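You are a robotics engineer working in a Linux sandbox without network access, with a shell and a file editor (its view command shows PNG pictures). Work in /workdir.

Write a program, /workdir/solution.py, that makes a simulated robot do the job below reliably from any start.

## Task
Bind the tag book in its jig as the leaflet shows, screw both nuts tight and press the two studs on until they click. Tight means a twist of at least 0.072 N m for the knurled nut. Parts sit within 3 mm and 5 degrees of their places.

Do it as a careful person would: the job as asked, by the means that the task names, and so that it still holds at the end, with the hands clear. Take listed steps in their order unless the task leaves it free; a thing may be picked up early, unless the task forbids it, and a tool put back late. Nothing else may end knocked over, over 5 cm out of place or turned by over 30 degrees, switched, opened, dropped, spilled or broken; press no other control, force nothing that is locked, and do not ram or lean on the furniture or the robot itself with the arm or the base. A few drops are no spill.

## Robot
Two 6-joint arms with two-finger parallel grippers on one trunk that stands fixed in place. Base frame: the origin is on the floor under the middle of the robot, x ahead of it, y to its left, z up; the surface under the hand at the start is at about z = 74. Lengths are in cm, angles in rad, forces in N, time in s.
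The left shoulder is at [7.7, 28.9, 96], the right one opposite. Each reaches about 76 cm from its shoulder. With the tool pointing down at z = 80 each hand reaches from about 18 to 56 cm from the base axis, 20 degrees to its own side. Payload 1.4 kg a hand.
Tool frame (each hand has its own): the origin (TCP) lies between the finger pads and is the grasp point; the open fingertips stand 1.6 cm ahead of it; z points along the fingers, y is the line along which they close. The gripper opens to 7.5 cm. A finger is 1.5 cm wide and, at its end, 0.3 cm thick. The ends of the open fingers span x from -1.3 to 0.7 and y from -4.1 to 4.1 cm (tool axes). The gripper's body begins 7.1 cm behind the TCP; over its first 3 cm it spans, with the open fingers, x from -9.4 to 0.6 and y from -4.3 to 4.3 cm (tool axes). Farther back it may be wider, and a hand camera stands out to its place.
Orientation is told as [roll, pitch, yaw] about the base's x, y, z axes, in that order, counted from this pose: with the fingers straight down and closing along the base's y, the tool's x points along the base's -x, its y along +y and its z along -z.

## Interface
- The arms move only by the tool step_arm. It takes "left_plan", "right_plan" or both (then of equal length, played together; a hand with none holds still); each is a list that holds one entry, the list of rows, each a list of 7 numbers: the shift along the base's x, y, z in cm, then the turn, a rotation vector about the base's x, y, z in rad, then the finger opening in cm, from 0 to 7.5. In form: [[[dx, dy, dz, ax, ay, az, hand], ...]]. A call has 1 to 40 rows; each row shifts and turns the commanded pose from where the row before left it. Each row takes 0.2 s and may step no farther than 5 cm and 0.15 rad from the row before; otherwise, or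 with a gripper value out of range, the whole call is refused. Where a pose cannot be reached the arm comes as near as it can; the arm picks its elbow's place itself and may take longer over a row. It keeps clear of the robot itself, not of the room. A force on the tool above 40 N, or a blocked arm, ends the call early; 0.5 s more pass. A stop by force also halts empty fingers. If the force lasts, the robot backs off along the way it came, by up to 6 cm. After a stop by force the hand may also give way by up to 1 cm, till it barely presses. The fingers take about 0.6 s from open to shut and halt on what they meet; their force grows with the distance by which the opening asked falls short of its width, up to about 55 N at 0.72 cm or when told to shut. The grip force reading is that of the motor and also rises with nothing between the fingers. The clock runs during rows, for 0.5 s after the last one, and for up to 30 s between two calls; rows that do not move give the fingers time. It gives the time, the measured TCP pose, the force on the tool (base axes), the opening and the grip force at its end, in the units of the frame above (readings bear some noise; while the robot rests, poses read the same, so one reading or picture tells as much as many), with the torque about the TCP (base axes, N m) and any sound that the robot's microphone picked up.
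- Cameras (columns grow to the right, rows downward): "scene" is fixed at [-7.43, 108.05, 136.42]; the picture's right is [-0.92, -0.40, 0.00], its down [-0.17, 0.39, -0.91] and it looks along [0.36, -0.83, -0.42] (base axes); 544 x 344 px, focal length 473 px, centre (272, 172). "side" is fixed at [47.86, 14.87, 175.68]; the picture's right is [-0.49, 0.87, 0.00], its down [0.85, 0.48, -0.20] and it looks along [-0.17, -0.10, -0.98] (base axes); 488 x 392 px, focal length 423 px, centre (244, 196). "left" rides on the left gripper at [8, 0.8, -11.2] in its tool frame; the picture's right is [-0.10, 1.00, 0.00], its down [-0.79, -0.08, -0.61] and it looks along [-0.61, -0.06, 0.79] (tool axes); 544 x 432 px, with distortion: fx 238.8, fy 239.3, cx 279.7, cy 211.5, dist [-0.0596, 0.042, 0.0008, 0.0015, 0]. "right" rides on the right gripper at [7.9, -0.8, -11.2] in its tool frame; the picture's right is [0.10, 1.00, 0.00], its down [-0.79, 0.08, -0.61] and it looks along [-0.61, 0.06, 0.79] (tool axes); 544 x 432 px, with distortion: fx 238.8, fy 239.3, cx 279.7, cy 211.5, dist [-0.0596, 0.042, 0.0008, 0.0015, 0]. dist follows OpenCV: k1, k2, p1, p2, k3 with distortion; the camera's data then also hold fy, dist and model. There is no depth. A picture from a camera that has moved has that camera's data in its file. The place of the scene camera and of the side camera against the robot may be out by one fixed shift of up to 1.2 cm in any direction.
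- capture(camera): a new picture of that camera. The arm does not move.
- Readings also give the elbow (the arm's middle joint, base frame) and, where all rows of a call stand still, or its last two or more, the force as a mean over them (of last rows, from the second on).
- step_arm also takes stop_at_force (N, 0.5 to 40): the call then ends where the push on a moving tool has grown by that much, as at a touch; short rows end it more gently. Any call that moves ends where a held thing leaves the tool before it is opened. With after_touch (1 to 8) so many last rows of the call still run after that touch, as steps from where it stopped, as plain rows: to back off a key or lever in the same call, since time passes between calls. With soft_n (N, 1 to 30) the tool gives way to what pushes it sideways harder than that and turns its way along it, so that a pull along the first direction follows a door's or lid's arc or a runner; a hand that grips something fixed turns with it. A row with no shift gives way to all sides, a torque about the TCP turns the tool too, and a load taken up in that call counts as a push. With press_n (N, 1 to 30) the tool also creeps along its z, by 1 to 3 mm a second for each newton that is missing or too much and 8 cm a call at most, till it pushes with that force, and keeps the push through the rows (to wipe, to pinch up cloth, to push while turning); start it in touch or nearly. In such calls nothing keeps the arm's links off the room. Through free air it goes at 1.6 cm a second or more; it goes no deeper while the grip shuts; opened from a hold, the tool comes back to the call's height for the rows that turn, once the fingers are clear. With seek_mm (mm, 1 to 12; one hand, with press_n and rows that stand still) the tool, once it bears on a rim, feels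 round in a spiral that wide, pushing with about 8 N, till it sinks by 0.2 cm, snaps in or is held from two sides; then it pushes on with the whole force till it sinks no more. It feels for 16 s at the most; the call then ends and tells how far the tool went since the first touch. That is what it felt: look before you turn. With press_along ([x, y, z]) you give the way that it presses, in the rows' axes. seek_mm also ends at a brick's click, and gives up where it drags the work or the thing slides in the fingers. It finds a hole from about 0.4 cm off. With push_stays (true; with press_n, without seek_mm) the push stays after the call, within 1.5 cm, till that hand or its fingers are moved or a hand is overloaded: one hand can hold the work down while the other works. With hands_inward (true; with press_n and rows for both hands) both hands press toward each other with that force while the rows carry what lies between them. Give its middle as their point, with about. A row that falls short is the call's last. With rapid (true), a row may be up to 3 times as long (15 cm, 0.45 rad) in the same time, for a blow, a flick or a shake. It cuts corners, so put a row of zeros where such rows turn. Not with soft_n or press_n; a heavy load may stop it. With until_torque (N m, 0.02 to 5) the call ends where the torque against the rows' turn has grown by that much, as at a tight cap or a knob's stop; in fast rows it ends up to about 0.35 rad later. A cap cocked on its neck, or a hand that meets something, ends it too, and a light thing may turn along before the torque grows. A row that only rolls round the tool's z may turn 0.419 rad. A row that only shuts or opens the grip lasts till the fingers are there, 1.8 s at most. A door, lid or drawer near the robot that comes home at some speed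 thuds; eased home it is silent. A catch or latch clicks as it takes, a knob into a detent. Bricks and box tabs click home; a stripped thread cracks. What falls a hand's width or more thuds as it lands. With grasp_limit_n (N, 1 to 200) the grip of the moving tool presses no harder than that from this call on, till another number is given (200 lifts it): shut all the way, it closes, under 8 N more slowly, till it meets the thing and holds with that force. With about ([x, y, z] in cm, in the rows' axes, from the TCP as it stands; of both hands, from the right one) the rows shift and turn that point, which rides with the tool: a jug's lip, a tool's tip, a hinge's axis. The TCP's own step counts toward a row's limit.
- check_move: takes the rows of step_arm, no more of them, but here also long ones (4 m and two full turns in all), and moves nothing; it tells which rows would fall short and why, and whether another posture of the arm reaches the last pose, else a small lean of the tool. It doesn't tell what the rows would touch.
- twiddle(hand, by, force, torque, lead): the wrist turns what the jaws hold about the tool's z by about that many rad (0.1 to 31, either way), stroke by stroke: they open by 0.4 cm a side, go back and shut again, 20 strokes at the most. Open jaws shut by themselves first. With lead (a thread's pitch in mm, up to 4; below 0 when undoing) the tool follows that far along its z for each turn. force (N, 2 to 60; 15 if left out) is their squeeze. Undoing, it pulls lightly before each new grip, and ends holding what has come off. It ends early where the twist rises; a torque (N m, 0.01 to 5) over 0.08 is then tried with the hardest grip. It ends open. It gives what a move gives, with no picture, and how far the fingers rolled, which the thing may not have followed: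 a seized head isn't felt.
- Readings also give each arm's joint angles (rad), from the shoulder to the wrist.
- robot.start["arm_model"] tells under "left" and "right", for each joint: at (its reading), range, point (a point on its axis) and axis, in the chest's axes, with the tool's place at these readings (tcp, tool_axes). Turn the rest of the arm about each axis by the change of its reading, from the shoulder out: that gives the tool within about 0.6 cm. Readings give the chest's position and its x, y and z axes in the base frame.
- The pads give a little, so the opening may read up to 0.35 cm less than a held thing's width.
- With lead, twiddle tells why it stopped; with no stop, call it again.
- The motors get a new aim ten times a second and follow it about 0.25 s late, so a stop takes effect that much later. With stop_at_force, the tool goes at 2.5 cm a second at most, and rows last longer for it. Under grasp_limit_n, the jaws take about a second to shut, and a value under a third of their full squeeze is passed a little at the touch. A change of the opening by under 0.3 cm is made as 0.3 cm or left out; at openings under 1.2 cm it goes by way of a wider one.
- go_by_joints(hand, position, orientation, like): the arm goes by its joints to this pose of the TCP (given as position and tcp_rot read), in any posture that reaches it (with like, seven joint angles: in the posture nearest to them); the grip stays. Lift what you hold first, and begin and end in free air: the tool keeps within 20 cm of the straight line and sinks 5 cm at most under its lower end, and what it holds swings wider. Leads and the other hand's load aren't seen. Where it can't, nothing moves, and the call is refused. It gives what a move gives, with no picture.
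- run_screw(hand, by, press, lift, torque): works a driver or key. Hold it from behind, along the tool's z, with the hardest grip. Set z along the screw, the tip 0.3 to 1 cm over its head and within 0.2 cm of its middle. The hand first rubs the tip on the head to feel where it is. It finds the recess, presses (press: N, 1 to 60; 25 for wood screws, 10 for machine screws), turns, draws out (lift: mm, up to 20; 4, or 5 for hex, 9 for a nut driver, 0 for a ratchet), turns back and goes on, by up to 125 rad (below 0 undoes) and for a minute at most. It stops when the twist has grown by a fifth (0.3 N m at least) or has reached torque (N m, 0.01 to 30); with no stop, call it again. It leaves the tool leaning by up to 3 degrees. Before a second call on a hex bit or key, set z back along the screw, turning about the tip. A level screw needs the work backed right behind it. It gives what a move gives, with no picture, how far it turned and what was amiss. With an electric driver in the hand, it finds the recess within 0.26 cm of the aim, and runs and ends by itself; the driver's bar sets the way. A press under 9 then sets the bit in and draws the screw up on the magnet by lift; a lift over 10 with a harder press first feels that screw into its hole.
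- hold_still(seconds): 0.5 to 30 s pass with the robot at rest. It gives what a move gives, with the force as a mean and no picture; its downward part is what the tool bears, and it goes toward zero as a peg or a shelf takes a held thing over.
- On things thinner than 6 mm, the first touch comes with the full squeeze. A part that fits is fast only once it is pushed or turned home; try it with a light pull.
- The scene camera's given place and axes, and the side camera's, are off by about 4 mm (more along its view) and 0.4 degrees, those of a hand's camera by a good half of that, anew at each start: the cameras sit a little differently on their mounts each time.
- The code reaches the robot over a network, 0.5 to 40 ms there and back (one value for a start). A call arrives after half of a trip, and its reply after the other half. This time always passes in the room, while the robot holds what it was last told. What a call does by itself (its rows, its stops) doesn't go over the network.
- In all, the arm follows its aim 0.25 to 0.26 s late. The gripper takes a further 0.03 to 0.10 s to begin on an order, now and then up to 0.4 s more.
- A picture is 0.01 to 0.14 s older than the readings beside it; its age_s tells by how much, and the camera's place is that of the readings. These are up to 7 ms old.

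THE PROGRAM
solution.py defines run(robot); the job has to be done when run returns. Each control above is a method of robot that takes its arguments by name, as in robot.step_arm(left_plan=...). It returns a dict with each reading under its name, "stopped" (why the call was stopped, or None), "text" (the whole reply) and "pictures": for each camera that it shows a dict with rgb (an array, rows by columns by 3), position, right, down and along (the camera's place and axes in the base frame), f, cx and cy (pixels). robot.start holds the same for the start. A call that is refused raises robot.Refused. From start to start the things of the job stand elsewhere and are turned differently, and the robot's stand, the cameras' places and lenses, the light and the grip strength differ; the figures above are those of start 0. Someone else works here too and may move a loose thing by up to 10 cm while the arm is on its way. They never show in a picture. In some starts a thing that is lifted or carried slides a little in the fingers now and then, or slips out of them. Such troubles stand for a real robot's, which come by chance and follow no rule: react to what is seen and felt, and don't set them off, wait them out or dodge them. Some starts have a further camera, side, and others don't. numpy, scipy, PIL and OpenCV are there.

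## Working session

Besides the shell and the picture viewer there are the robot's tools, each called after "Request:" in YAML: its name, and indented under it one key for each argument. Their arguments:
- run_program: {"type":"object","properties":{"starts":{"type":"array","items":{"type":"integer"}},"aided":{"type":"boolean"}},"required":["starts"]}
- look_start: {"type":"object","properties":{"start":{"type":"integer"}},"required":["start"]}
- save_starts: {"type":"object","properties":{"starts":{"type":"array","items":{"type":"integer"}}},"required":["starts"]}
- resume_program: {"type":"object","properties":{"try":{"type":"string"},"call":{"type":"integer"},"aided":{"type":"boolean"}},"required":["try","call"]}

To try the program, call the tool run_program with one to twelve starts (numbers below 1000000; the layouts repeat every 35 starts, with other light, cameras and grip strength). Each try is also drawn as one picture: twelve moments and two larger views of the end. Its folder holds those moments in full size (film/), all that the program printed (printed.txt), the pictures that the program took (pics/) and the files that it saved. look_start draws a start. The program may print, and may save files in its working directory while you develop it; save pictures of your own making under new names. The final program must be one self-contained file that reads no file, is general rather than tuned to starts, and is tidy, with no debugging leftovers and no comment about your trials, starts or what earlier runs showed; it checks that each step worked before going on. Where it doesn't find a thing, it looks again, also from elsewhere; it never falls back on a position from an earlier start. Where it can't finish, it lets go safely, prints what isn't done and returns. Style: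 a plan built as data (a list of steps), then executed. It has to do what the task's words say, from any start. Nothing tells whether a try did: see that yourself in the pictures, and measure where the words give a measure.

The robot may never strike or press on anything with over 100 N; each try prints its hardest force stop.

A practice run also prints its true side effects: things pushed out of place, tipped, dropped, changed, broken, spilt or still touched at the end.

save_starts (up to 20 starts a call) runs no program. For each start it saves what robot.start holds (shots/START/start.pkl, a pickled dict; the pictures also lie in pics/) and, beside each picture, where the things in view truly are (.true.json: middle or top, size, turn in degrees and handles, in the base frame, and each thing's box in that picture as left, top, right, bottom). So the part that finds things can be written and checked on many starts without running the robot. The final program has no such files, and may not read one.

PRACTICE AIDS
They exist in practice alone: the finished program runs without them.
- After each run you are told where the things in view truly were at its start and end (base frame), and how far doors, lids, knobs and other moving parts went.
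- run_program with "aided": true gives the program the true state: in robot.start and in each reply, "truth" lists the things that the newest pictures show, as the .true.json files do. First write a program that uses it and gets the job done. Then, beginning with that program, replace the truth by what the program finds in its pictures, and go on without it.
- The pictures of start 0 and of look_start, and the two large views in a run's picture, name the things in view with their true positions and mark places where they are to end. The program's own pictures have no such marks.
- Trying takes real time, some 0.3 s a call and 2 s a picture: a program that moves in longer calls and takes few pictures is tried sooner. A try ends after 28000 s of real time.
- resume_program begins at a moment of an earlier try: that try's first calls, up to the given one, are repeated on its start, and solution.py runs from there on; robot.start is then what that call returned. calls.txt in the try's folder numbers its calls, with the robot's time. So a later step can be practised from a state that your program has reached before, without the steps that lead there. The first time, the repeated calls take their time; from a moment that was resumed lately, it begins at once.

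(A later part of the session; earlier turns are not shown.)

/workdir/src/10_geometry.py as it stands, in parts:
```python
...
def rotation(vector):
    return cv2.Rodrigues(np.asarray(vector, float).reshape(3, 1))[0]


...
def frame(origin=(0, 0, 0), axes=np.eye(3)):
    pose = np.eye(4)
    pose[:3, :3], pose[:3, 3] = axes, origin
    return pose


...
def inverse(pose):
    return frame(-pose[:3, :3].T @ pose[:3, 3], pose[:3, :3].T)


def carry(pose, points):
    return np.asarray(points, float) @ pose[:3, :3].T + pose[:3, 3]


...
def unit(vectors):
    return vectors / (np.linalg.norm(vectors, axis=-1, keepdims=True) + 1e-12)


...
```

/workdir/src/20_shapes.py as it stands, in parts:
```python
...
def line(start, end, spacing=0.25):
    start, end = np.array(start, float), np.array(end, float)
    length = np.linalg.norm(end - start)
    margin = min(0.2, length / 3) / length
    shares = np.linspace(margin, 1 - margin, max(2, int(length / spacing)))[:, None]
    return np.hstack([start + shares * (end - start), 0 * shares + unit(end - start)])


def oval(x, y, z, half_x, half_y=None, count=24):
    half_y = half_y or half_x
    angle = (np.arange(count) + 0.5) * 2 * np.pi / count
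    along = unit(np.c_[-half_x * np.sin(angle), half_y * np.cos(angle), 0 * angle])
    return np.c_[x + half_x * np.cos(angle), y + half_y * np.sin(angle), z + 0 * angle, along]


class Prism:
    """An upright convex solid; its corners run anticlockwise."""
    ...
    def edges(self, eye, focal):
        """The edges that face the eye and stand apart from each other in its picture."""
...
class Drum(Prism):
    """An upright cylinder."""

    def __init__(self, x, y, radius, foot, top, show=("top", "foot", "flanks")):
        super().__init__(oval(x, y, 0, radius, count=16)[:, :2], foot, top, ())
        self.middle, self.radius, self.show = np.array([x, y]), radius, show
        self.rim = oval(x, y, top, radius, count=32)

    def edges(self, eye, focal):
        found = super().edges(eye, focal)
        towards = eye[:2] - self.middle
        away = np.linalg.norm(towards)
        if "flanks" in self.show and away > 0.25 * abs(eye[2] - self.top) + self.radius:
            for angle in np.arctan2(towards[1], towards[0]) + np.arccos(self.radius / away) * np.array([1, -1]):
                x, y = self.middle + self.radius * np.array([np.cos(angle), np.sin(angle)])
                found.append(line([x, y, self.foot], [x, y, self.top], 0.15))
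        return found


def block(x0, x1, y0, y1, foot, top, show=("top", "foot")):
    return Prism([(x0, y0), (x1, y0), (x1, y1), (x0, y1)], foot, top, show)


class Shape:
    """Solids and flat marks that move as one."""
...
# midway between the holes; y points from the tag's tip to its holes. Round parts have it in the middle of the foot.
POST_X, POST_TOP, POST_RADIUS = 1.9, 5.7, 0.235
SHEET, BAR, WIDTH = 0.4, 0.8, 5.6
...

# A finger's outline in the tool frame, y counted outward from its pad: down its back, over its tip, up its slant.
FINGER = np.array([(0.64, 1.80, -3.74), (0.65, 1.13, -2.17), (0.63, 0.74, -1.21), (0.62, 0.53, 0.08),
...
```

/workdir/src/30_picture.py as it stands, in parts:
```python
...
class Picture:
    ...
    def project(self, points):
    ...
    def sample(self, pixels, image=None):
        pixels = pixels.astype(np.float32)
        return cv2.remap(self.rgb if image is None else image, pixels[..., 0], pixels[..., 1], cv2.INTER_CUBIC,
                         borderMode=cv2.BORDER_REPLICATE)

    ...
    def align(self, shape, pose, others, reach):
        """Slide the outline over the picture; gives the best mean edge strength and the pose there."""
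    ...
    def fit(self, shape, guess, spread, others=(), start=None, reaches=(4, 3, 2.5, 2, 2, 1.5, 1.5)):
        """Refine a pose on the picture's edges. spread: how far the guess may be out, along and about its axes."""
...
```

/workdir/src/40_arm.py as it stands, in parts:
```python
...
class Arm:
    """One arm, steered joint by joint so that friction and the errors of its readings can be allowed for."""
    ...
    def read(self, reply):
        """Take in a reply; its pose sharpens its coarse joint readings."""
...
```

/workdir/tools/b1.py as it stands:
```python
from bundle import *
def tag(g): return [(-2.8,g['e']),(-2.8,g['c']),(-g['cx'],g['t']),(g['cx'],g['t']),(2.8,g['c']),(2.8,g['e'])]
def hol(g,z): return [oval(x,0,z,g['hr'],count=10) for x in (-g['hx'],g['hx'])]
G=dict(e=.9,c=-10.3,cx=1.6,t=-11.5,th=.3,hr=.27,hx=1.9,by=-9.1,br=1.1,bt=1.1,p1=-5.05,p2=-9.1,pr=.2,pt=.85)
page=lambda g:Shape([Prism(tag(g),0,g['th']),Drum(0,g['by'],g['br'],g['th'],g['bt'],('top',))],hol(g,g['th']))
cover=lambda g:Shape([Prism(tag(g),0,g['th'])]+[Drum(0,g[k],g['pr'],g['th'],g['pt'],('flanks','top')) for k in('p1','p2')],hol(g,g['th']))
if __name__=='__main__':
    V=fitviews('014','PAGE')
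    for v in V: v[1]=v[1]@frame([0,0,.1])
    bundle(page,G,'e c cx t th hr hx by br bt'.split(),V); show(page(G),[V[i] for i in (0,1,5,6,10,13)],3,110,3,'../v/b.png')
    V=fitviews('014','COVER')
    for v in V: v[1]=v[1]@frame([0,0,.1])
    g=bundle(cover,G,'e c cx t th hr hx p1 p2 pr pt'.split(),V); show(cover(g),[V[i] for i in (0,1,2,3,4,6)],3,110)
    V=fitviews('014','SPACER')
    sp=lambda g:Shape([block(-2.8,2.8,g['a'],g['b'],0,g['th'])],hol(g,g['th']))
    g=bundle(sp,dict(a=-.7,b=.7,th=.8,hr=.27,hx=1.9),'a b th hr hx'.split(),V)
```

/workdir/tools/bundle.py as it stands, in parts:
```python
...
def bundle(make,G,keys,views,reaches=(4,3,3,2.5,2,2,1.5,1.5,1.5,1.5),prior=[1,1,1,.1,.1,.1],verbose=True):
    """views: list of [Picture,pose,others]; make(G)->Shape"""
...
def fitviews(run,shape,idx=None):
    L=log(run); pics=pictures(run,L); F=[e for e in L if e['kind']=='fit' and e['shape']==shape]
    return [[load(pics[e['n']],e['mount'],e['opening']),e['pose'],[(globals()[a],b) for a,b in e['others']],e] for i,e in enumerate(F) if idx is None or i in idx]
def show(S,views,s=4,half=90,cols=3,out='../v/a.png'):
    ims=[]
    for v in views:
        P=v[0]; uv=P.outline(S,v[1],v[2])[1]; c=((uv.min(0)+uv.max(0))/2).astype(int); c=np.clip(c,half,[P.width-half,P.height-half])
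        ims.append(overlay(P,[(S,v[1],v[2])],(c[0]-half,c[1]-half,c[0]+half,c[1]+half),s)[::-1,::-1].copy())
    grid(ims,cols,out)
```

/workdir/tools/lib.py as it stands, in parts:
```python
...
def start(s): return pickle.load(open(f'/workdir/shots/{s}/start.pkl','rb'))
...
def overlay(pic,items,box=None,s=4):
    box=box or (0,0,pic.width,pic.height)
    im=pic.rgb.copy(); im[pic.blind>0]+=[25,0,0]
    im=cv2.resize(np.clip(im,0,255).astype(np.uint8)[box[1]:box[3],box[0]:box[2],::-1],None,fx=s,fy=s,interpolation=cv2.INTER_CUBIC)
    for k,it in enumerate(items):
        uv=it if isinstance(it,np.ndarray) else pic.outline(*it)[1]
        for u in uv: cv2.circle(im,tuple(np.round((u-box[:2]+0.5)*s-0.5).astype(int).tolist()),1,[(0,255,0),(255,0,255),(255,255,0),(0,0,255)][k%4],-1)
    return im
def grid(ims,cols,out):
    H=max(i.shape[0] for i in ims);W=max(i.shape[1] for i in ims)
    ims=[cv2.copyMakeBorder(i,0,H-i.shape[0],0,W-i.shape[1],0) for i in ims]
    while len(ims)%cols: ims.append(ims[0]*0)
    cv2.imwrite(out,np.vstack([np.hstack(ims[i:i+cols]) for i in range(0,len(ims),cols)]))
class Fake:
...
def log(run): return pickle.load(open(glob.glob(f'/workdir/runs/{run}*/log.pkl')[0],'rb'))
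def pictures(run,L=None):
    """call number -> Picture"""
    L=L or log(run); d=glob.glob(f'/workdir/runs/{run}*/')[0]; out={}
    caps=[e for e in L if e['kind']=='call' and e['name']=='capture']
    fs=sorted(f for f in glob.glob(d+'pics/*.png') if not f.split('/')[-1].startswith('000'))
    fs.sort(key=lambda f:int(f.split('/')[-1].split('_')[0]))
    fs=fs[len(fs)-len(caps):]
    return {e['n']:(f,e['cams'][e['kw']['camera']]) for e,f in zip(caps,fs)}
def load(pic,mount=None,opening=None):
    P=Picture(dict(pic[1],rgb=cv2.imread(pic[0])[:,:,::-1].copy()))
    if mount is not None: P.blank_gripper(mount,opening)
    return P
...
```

View /workdir/v/a.png

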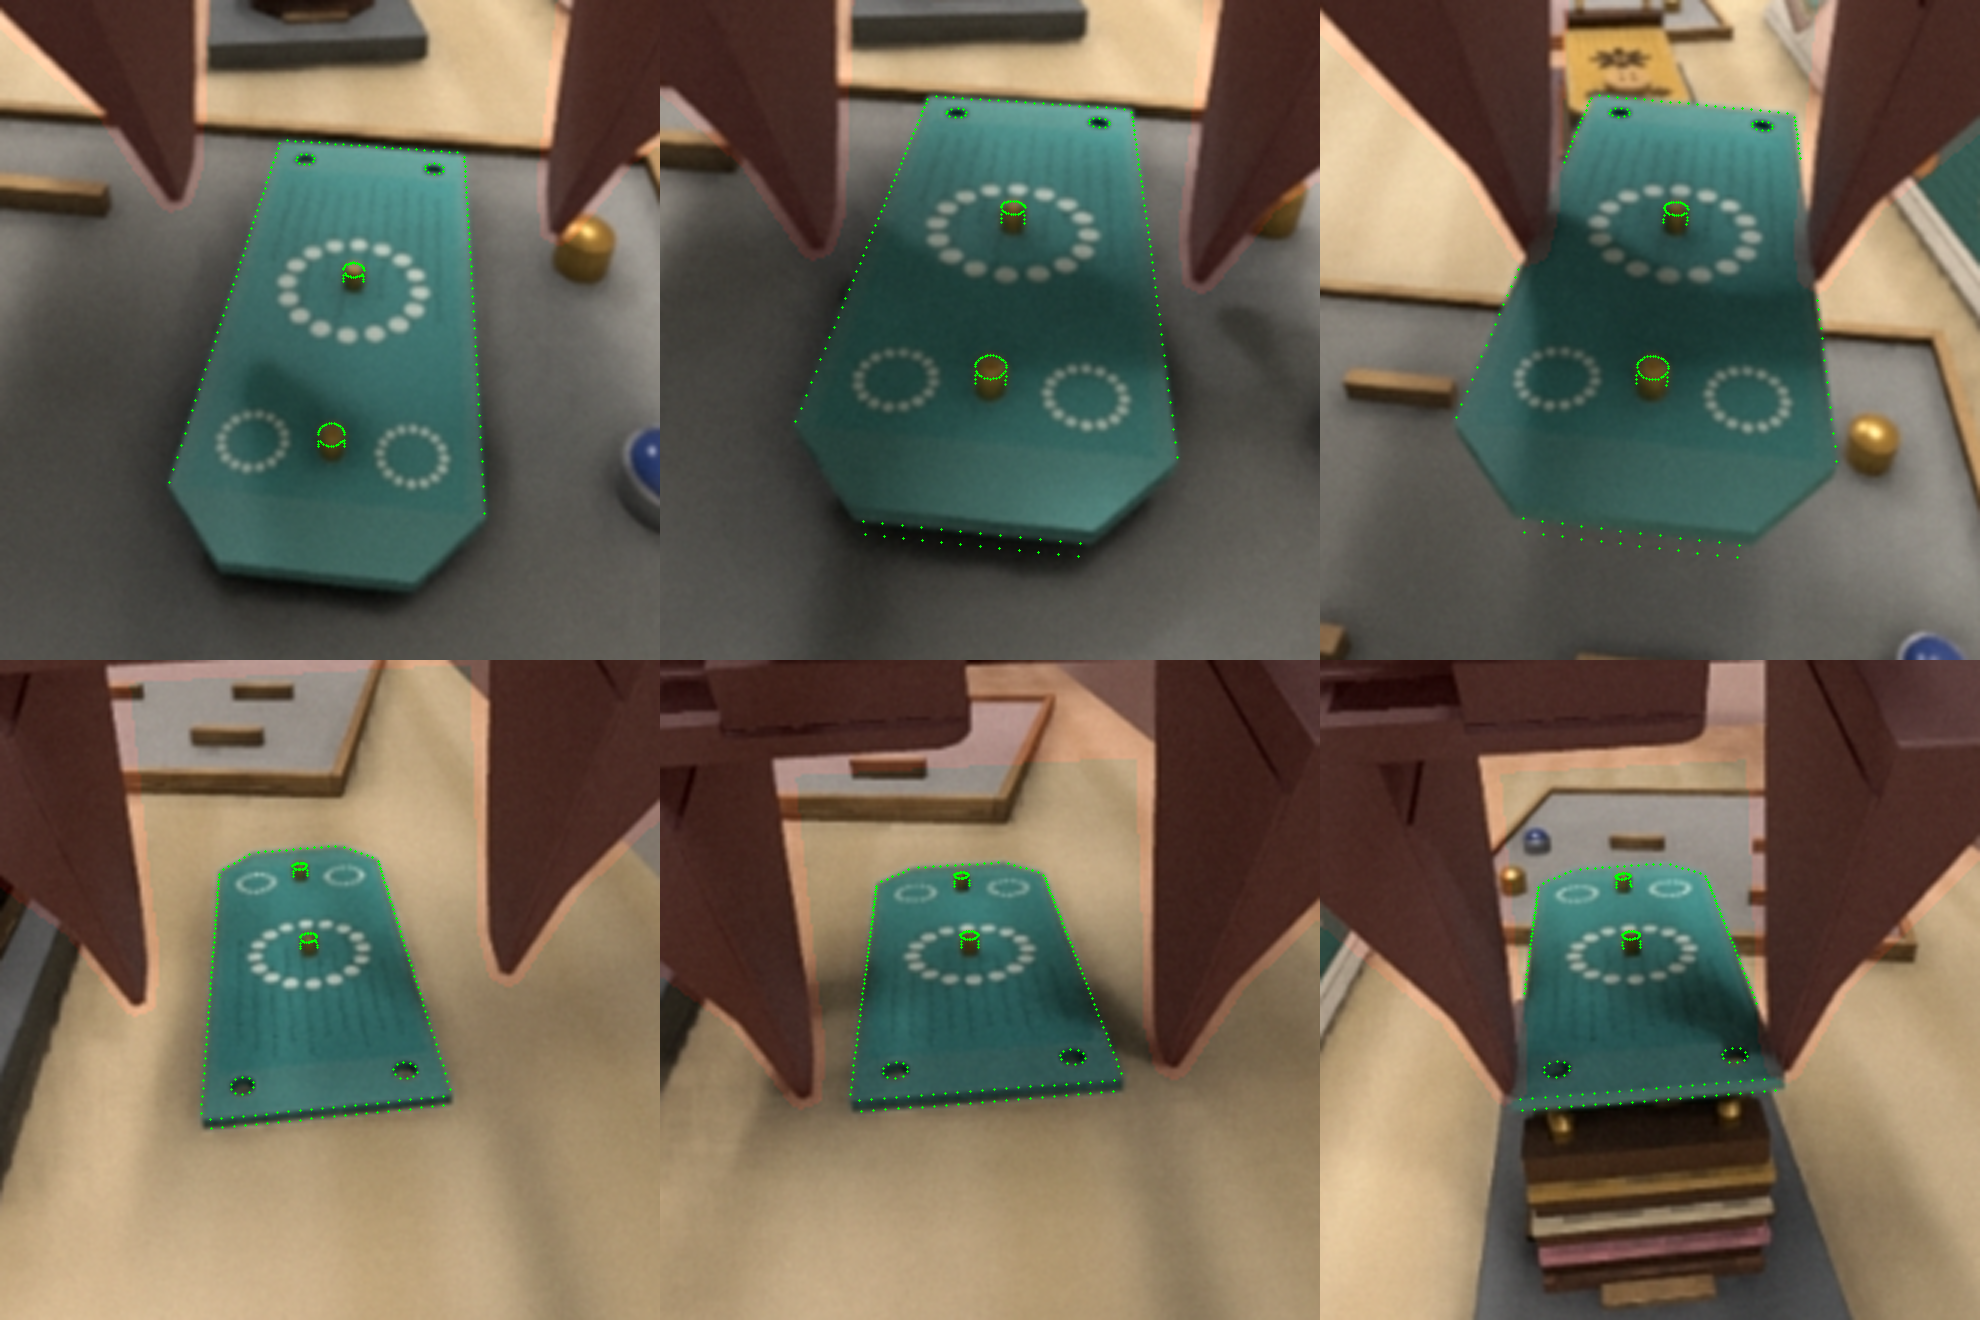

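```bash
cd /workdir/tools; cat > b2.py <<'EOF'
from b1 import *
V=fitviews('014','COVER')
for v in V[:3]: v[1]=v[1]@frame([0,0,.2])@frame([0,0,0],rotation([-.015,0,0]))
for v in V[3:]: v[1]=v[1]@frame([0,0,.1])
G.update(pt=.85,p1=-5.0,p2=-9.2,pr=.23)
g=bundle(cover,G,'c cx p1 p2 pr pt'.split(),V)
# rectify top face
ims=[]
for i in (0,1,2,3):
    P,pose=V[i][:2]; ys,xs=np.mgrid[1.5:-12:-0.02,-3.2:3.2:0.02]
    im=P.sample(P.project(carry(pose,np.stack([xs,ys,0*xs+.3],-1))))
    im=np.clip(im,0,255).astype(np.uint8)[:,:,::-1].copy()
    for y in range(-11,2): cv2.line(im,(0,int((1.5-y)*50)),(12,int((1.5-y)*50)),(0,0,255)); cv2.putText(im,str(y),(12,int((1.5-y)*50)+4),0,.4,(0,0,255))
    ims.append(im)
    gray=cv2.GaussianBlur(im[:,:,2].astype(np.float32),(0,0),3); bg=cv2.GaussianBlur(gray,(0,0),15); d=gray-bg
    m=(d==cv2.dilate(d,np.ones((11,11))))&(d>12); yy,xx=np.nonzero(m); pts=np.c_[xs[yy,xx],ys[yy,xx]]
    for c,r in (((0,-5),1.8),((1.6,-9.2),.75),((-1.6,-9.2),.75)):
        q=pts[abs(np.linalg.norm(pts-c,axis=1)-r)<.25]
        if len(q)>5:
            s=least_squares(lambda x:np.linalg.norm(q-x[:2],axis=1)-x[2],[*c,r],loss='cauchy',f_scale=.03).x
            a=np.arctan2(*(q-s[:2]).T[::-1]); print(i,len(q),s,np.degrees(np.angle(np.exp(16j*a).mean())/16).round(1),abs(np.exp(16j*a).mean()).round(2))
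grid(ims,4,'../v/a.png')
EOF
python3 b2.py
```

```text
c=-10.286(58) cx=1.616(56) p1=-4.863(14) p2=-9.176(15) pr=0.235(4) pt=0.896(7) | backed 0.86 [0.84 0.85 0.78 0.95 0.9  0.86 0.87 0.85]
0 9 [ 0.007 -5.029  1.594] 0.1 0.77
0 12 [ 1.507 -9.085  0.582] -0.6 0.94
0 11 [-1.493 -9.078  0.583] 1.2 0.87
1 6 [ 0.005 -5.015  1.567] 0.1 0.95
1 12 [ 1.49  -9.254  0.582] 0.3 0.88
1 13 [-1.498 -9.244  0.58 ] -0.4 0.88
2 6 [ 0.01  -4.984  1.568] -0.0 0.94
2 13 [ 1.505 -9.251  0.583] 0.5 0.91
2 13 [-1.5   -9.254  0.584] -0.5 0.85
3 9 [-0.004 -5.003  1.566] -0.2 0.94
```

View /workdir/v/a.png

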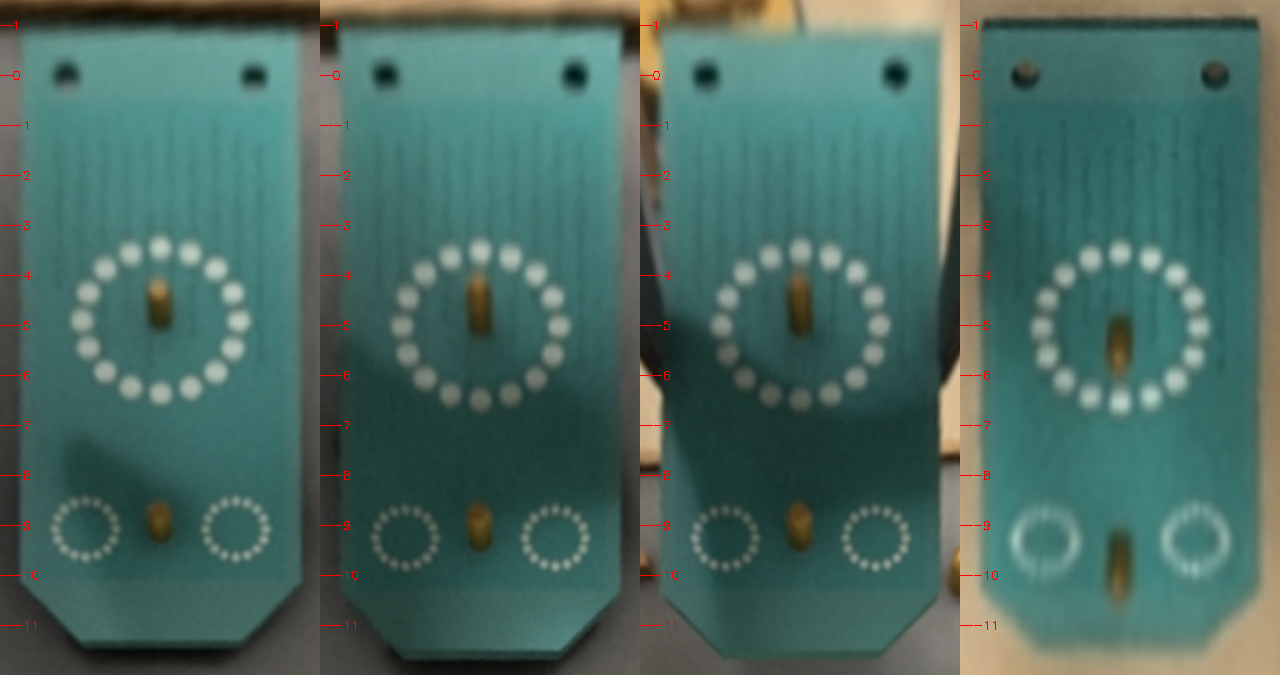

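```bash
cd /workdir/tools; cat > b3.py <<'EOF'
from b1 import *
TAG=tag(G)
def cover2(g):
    dots=[oval(g['rr']*np.cos(a),g['ry']+g['rr']*np.sin(a),.3,g['dr'],count=6) for a in np.arange(16)*np.pi/8]
    return Shape([Prism(TAG,0,.3)]+[Drum(0,g[k],g['pr'],.3,g['pt'],('flanks',)) for k in('p1','p2')],hol(G,.3)+dots+[oval(x,g['sy'],.3,g['sr'],count=16) for x in(-1.5,1.5)])
V=fitviews('014','COVER')
for v in V: v[1]=v[1]@frame([0,0,.1])
g=dict(rr=1.55,ry=-5,dr=.21,p1=-5,p2=-9.2,pr=.23,pt=.75,sy=-9.2,sr=.68)
for v in V[:3]:
    # multi start over pitch and y
    S=cover2(g); best=max((v[0].fit(S,v[1]@frame([0,dy,dz],rotation([a,0,0])),[1,1,1,.1,.1,.1]) for dy in(-.15,0,.15) for dz in (0,.15) for a in (-.02,0,.02)),key=lambda f:f.backed); v[1]=best.pose; print(best.backed)
g=bundle(cover2,g,'rr ry dr pr sy sr'.split(),V,reaches=(2,2,1.5,1.5,1.5)); show(cover2(g),[V[i] for i in (0,2,3,6)],4,100,2,'../v/b.png')
def jig(g): return Shape([block(-g['px'],g['px'],g['py0'],g['py1'],g['pz'],0),
   block(g['f0'],g['f1'],g['fy0'],g['fy1'],0,g['fz'],('top',)),block(-g['f1'],-g['f0'],g['fy0'],g['fy1'],0,g['fz'],('top',)),
   block(-g['ex'],g['ex'],g['e0'],g['e1'],0,g['fz'],('top',)),block(-g['ex'],g['ex'],g['t1'],g['t0'],0,g['fz'],('top',)),
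   Prism(TAG,0,g['th'],('top',)),Drum(0,g['by'],1.1,g['th'],g['bt'],('top',))]+[Drum(x,g['qy'],g['qr'],g['th'],g['qs'],('flanks',)) for x in(-1.9,1.9)]+[Drum(x,g['qy'],g['tr'],g['qs'],g['qt'],('flanks','top')) for x in(-1.9,1.9)],[oval(0,g['oy'],g['th'],g['ox'],g['oh'],40)])
V=fitviews('014','JIG',range(6))+fitviews('006_start10','JIG',range(3))+fitviews('006_start11','JIG',range(3)) if 0 else fitviews('014','JIG',range(8))
g=dict(px=4.6,py0=-13.5,py1=2.9,pz=-1,f0=2.85,f1=3.4,fy0=-8.8,fy1=-.8,fz=.3,ex=1.4,e0=.95,e1=1.5,t0=-11.55,t1=-12.1,th=.3,by=-9.1,bt=1.05,qy=0,qr=.24,qs=4.8,tr=.2,qt=5.7,oy=-5.05,ox=2,oh=1.3)
g=bundle(jig,g,'pz f1 fy0 fy1 fz ex e1 t1 th by bt qr tr qt oy ox oh'.split(),V,reaches=(2.5,2,2,1.5,1.5,1.5)); show(jig(g),[V[i] for i in (3,4,5,6)],5,100,2)
EOF
python3 b3.py
```

```text
0.8407407407407408
0.9081632653061225
0.8764478764478765
rr=1.533(5) ry=-5.046(7) dr=0.205(4) pr=0.242(5) sy=-9.246(10) sr=0.657(4) | backed 0.95 [0.97 0.9  0.87 0.98 0.98 0.94 0.97 0.97]
pz=-1.061(8) f1=3.412(5) fy0=-8.826(22) fy1=-0.788(17) fz=0.339(8) ex=1.403(12) e1=1.528(12) t1=-12.131(14) th=0.300(300) by=-9.117(11) bt=1.145(12) qr=0.228(2) tr=0.229(4) qt=5.639(10) oy=-5.160(14) ox=2.005(15) oh=1.264(17) | backed 0.80 [0.81 0.8  0.78 0.81 0.83 0.82 0.75 0.79]
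```

View /workdir/v/a.png

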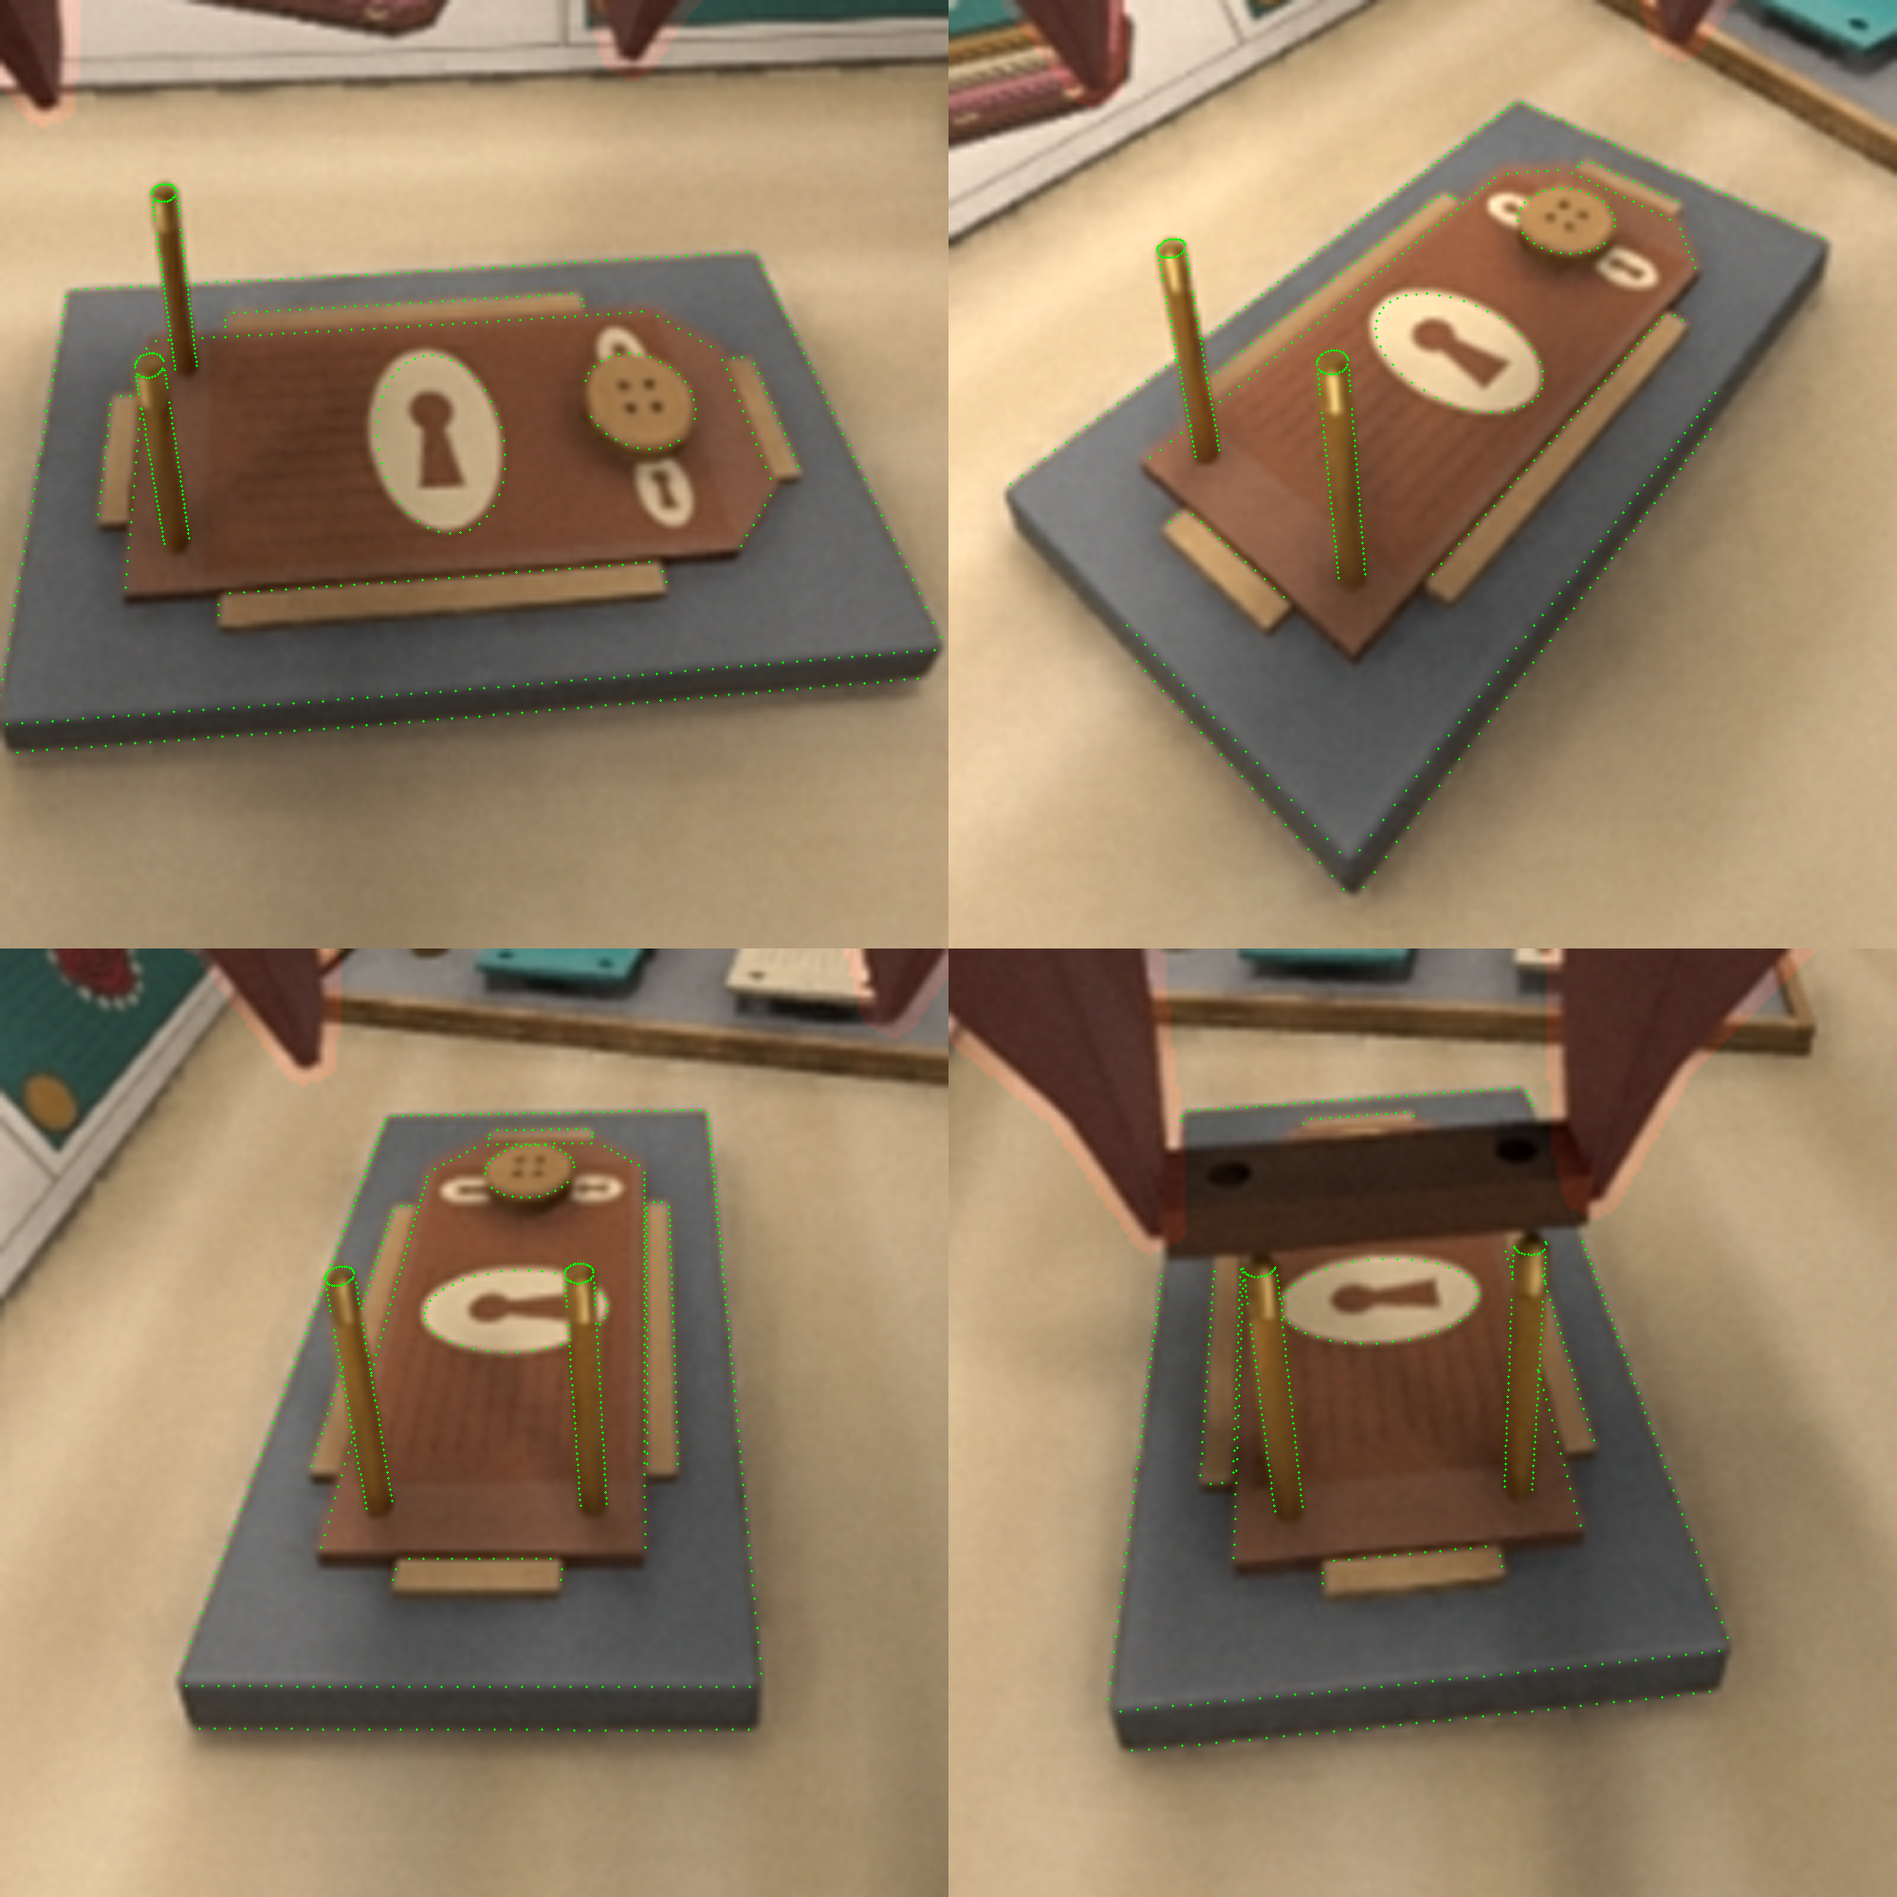

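```bash
cd /workdir; python3 - <<'EOF'
import re
s=open('src/20_shapes.py').read()
s=s.replace('''        found = super().edges(eye, focal)
        towards = eye[:2] - self.middle
''','''        found = super().edges(eye, focal)
        towards = eye[:2] - self.middle
        if "brim" in self.show:
            found.append(self.rim[(self.rim[:, :2] - self.middle) @ towards > 0])
''')
s=s.replace('''    """An upright cylinder."""''','''    """An upright cylinder; its brim is the near half of its top edge."""''')
a=s.index('POST_X, POST_TOP'); b=s.index("# A finger's outline")
s=s[:a]+'''POST_X, POST_TOP, THREAD = 1.9, 5.7, 0.9
BACK, SHEET, BAR, WIDTH = 0.4, 0.3, 0.8, 5.6
MIDDLE_PIN, TIP_PIN, PIN_TOP = -5.0, -9.2, 0.9
TAG = [(-2.8, 0.9), (-2.8, -10.3), (-1.6, -11.5), (1.6, -11.5), (2.8, -10.3), (2.8, 0.9)]


def holes(z):
    return [oval(x, 0, z, 0.27, count=10) for x in (-POST_X, POST_X)]


def button(z):
    return Drum(0, -9.1, 1.1, z, z + 0.74, ("top",))


JIG = Shape([block(-4.6, 4.6, -13.5, 2.9, -1.04, 0),
             block(2.85, 3.4, -8.8, -0.8, 0, 0.32, ("top",)), block(-3.4, -2.85, -8.8, -0.8, 0, 0.32, ("top",)),
             block(-1.4, 1.4, 0.95, 1.52, 0, 0.32, ("top",)), block(-1.4, 1.4, -12.12, -11.55, 0, 0.32, ("top",)),
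             Prism(TAG, 0, BACK, ()), button(BACK)]
            + [Drum(x, 0, 0.23, BACK, POST_TOP - 0.15, ("flanks",)) for x in (-POST_X, POST_X)],
            [oval(0, -5.0, BACK, 2.0, 1.3, 40)])
PAGE = Shape([Prism(TAG, 0, SHEET), button(SHEET)], holes(SHEET))
COVER = Shape([Prism(TAG, 0, SHEET)] + [Drum(0, y, 0.24, SHEET, 0.8, ("flanks",)) for y in (MIDDLE_PIN, TIP_PIN)],
              holes(SHEET) + [oval(x, TIP_PIN, SHEET, 0.66, count=16) for x in (-1.5, 1.5)]
              + [oval(1.53 * np.cos(a), MIDDLE_PIN + 1.53 * np.sin(a), SHEET, 0.2, count=6)
                 for a in np.arange(16) * np.pi / 8])
SPACER = Shape([block(-2.8, 2.8, -0.7, 0.7, 0, BAR)], holes(BAR))

'''+s[b:]
open('src/20_shapes.py','w').write(s)
EOF
cd tools; cat > b4.py <<'EOF'
from bundle import *
L=log('015'); pics=pictures('015',L); E=[e for e in L if e['kind']=='view']
def views(es,p): return [[load(pics[e['n']],e['mount'],e['opening']),inverse(e['camera'])@frame(p),[],e] for e in es]
nut=lambda g:Shape([Drum(0,0,g['r'],0,g['h'],('brim','foot','flanks'))])
rose=lambda g:Shape([Drum(0,0,g['r'],0,g['h'],('brim','foot','flanks'))])
jew=lambda g:Shape([Drum(0,0,g['r'],0,g['h'],('top','foot','flanks'))],[oval(0,0,g['h'],g['q'],count=32)])
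ims=[]
for make,g,es,p,keys in ((nut,dict(r=.75,h=1.1),E[:5],(53.35,25.5,74.5),'h'),(nut,dict(r=.75,h=1.1),E[5:],(52.4,-14.5,74.5),'h'),(rose,dict(r=1.3,h=.8),E[:5],(53.7,32.1,74.5),'r h'),(jew,dict(r=.9,h=.9,q=.75),E[5:],(51.3,-20.9,74.5),'h q')):
    V=views(es,p)
    for v in V: v[1]=v[0].align(make(g),v[1],(),8)[1]
    g=bundle(make,g,keys.split(),V,prior=[1,1,.15 if make is rose else 1,.003,.003,.003],reaches=(3,2.5,2,2,1.5,1.5,1.5))
    print(np.array([(v[3]['camera']@v[1])[:3,3] for v in V]).round(2).T)
    for v in V:
        u=v[0].project(carry(v[1],[[0,0,.7]]))[0].astype(int); ims.append(overlay(v[0],[(make(g),v[1])],(u[0]-30,u[1]-30,u[0]+30,u[1]+30),5)[::-1,::-1])
grid(ims,5,'../v/a.png')
EOF
python3 b4.py
```

```text
h=1.137(15) | backed 0.99 [1.   1.   0.98 0.98 0.98]
[[53.52 53.48 53.35 53.43 53.6 ]
 [25.52 25.49 25.52 25.5  25.5 ]
 [74.41 74.52 74.54 74.51 74.44]]
h=1.143(16) | backed 0.91 [0.98 1.   0.79 0.88 0.89]
[[ 52.67  52.7   52.63  52.7   52.79]
 [-14.72 -14.73 -14.65 -14.63 -14.72]
 [ 74.26  74.23  74.22  74.16  74.25]]
r=1.263(11) h=0.957(15) | backed 0.86 [0.85 0.9  0.79 0.83 0.93]
[[53.72 53.85 53.72 53.73 53.73]
 [32.02 32.   32.02 32.07 31.94]
 [74.65 74.55 74.58 74.66 74.62]]
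h=0.963(21) q=0.749(7) | backed 0.62 [0.6  0.49 0.72 0.74 0.56]
[[ 51.58  51.45  51.41  51.5   51.58]
 [-21.15 -21.14 -20.97 -21.19 -21.12]
 [ 74.24  74.44  74.52  74.27  74.41]]
```

View /workdir/v/a.png

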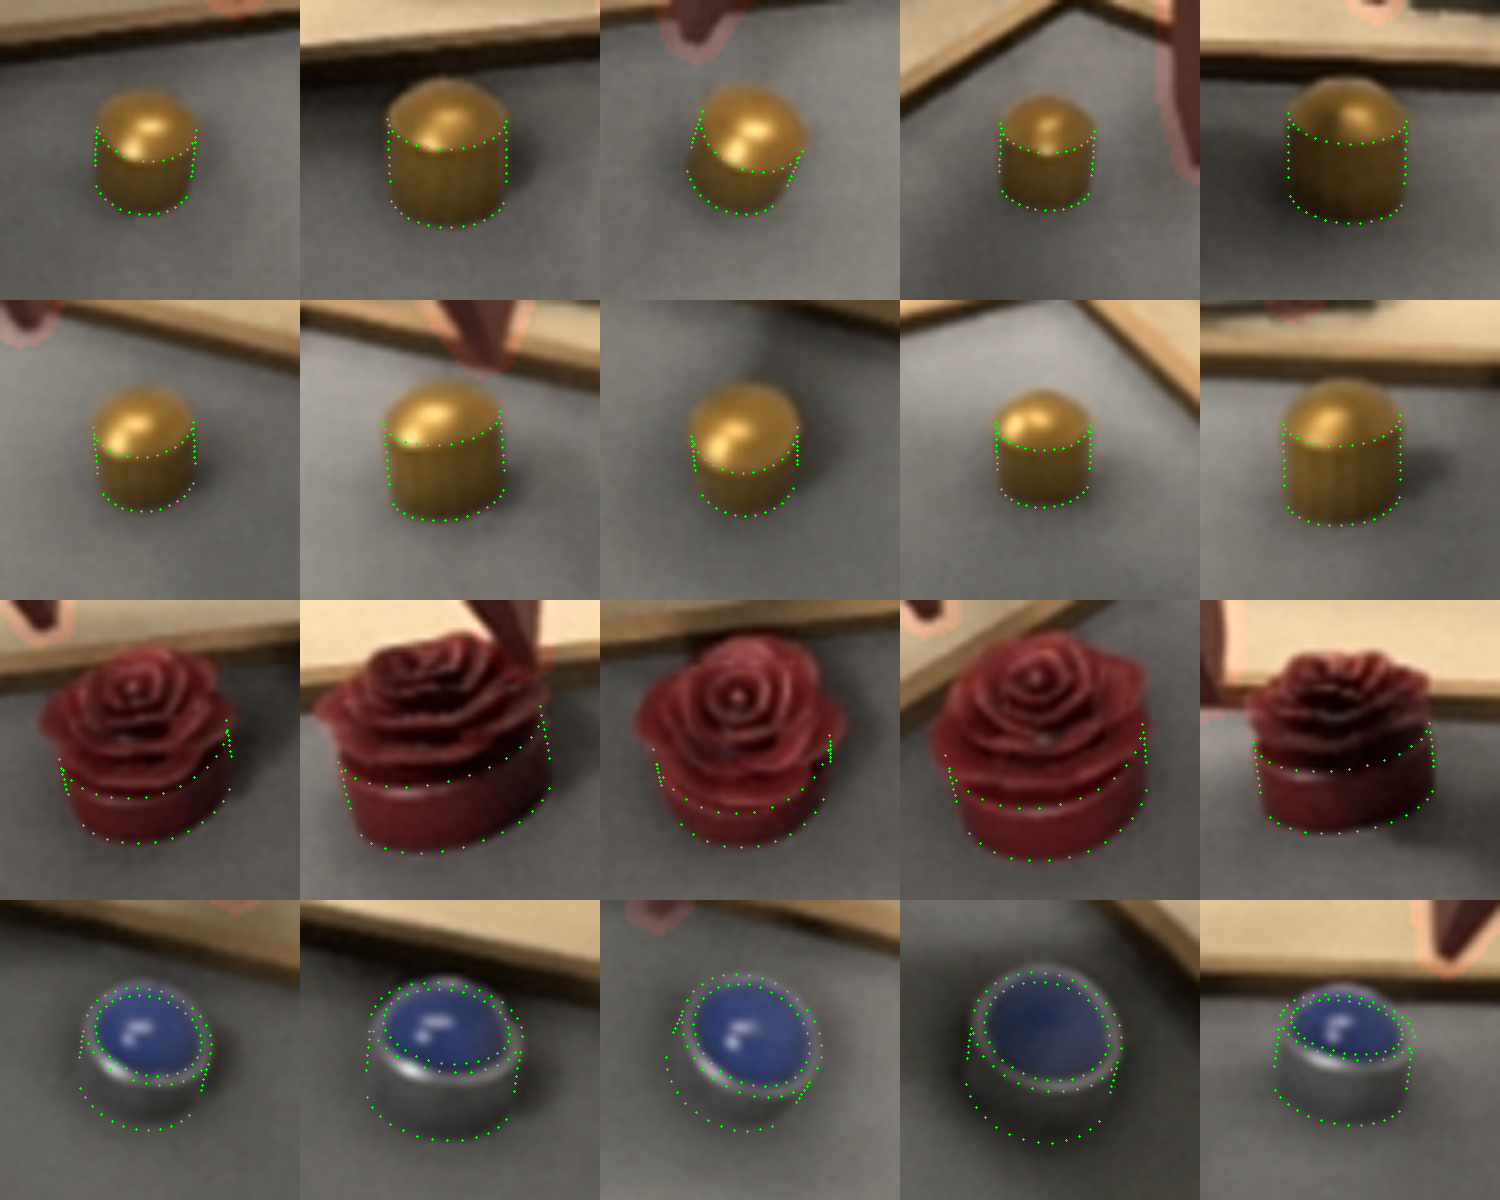

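```bash
cd /workdir; python3 - <<'EOF'
s=open('src/20_shapes.py').read()
s=s.replace('''def block(x0''','''class Dome:
    """The cap of a ball on the upright axis."""

    def __init__(self, radius, foot, top):
        self.foot, self.ball = foot, (radius ** 2 + (top - foot) ** 2) / (2 * (top - foot))
        self.middle, self.rim = (top - self.ball) * Z, oval(0, 0, foot, radius, count=32)

    def hides(self, points, eye, margin):
        sight = unit(eye - points)
        along = np.maximum(0, ((self.middle - points) * sight).sum(1))
        nearest = points + along[:, None] * sight
        return (np.linalg.norm(nearest - self.middle, axis=1) < self.ball + margin / 6) & (nearest[:, 2] > self.foot)

    def edges(self, eye, focal):
        sight, share = unit(eye - self.middle), self.ball / np.linalg.norm(eye - self.middle)
        across = unit(np.cross(Z, sight))
        axes = np.array([across, np.cross(sight, across), sight])
        ring = oval(0, 0, share * self.ball, self.ball * np.sqrt(1 - share ** 2), count=40)
        ring = np.hstack([self.middle + ring[:, :3] @ axes, ring[:, 3:] @ axes])
        return [self.rim, ring[ring[:, 2] > self.foot]]


def block(x0''')
s=s.replace('''holes(BAR))
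''','''holes(BAR))
NUT = Shape([Drum(0, 0, 0.75, 0, 1.14, ("foot", "flanks")), Dome(0.75, 1.14, 1.5)])
ROSE = Shape([Drum(0, 0, 1.25, 0, 0.88, ("brim", "foot", "flanks"))])
JEWEL = Shape([Drum(0, 0, 0.9, 0, 0.92), Dome(0.75, 0.92, 1.4)])
''')
open('src/20_shapes.py','w').write(s)
s=open('tools/b4.py').read()
s=s.replace("Drum(0,0,g['r'],0,g['h'],('brim','foot','flanks'))])\nrose","Drum(0,0,g['r'],0,g['h'],('foot','flanks')),Dome(g['r'],g['h'],g['t'])])\nrose")
s=s.replace("Shape([Drum(0,0,g['r'],0,g['h'],('top','foot','flanks'))],[oval(0,0,g['h'],g['q'],count=32)])","Shape([Drum(0,0,g['r'],0,g['h']),Dome(g['q'],g['h'],g['t'])])")
s=s.replace("dict(r=.75,h=1.1)","dict(r=.75,h=1.14,t=1.5)").replace("'h')","'h t')").replace("q=.75)","q=.75,t=1.35)").replace("'h q'","'h q t'").replace("r=1.3,h=.8","r=1.25,h=.8")
open('tools/b4.py','w').write(s)
EOF
cd tools; python3 b4.py; python3 -c "
from lib import *
st=start(0); A=Arm(Fake(st),'left'); print(A.limits, A.points)
"
```

```text
h=1.136(15) t=1.559(26) | backed 0.99 [1.   1.   0.98 0.97 0.98]
[[53.56 53.44 53.46 53.62 53.5 ]
 [25.51 25.5  25.45 25.26 25.5 ]
 [74.36 74.55 74.34 74.25 74.51]]
h=1.148(17) t=1.526(36) | backed 0.91 [0.98 0.97 0.84 0.9  0.83]
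[[ 52.99  52.89  52.61  52.77  52.94]
 [-14.62 -14.65 -14.66 -14.55 -14.72]
 [ 73.9   74.09  74.24  74.06  74.15]]
r=1.267(11) h=0.961(15) | backed 0.86 [0.82 0.9  0.79 0.85 0.9 ]
[[53.72 53.91 53.75 53.77 53.75]
 [32.02 32.02 32.03 32.05 31.96]
 [74.65 74.51 74.53 74.62 74.61]]
h=0.799(17) q=0.741(7) t=1.388(24) | backed 0.77 [0.85 0.68 0.8  0.76 0.75]
[[ 51.62  50.97  51.43  51.56  51.81]
 [-21.15 -21.07 -20.97 -21.14 -21.26]
 [ 74.31  74.84  74.64  74.33  74.23]]
[[-2.583 -1.536  0.035 -1.536  0.035 -2.059]
 [ 3.019  2.059  3.054  1.536  3.107  2.059]] [[  5.99  30.01  91.92]
 [  7.65  28.89  96.01]
 [ 15.23  23.79 120.78]
 [ 36.15   9.7  120.88]
 [ 39.43   7.49 113.48]
 [ 36.13   9.67 109.95]]
```

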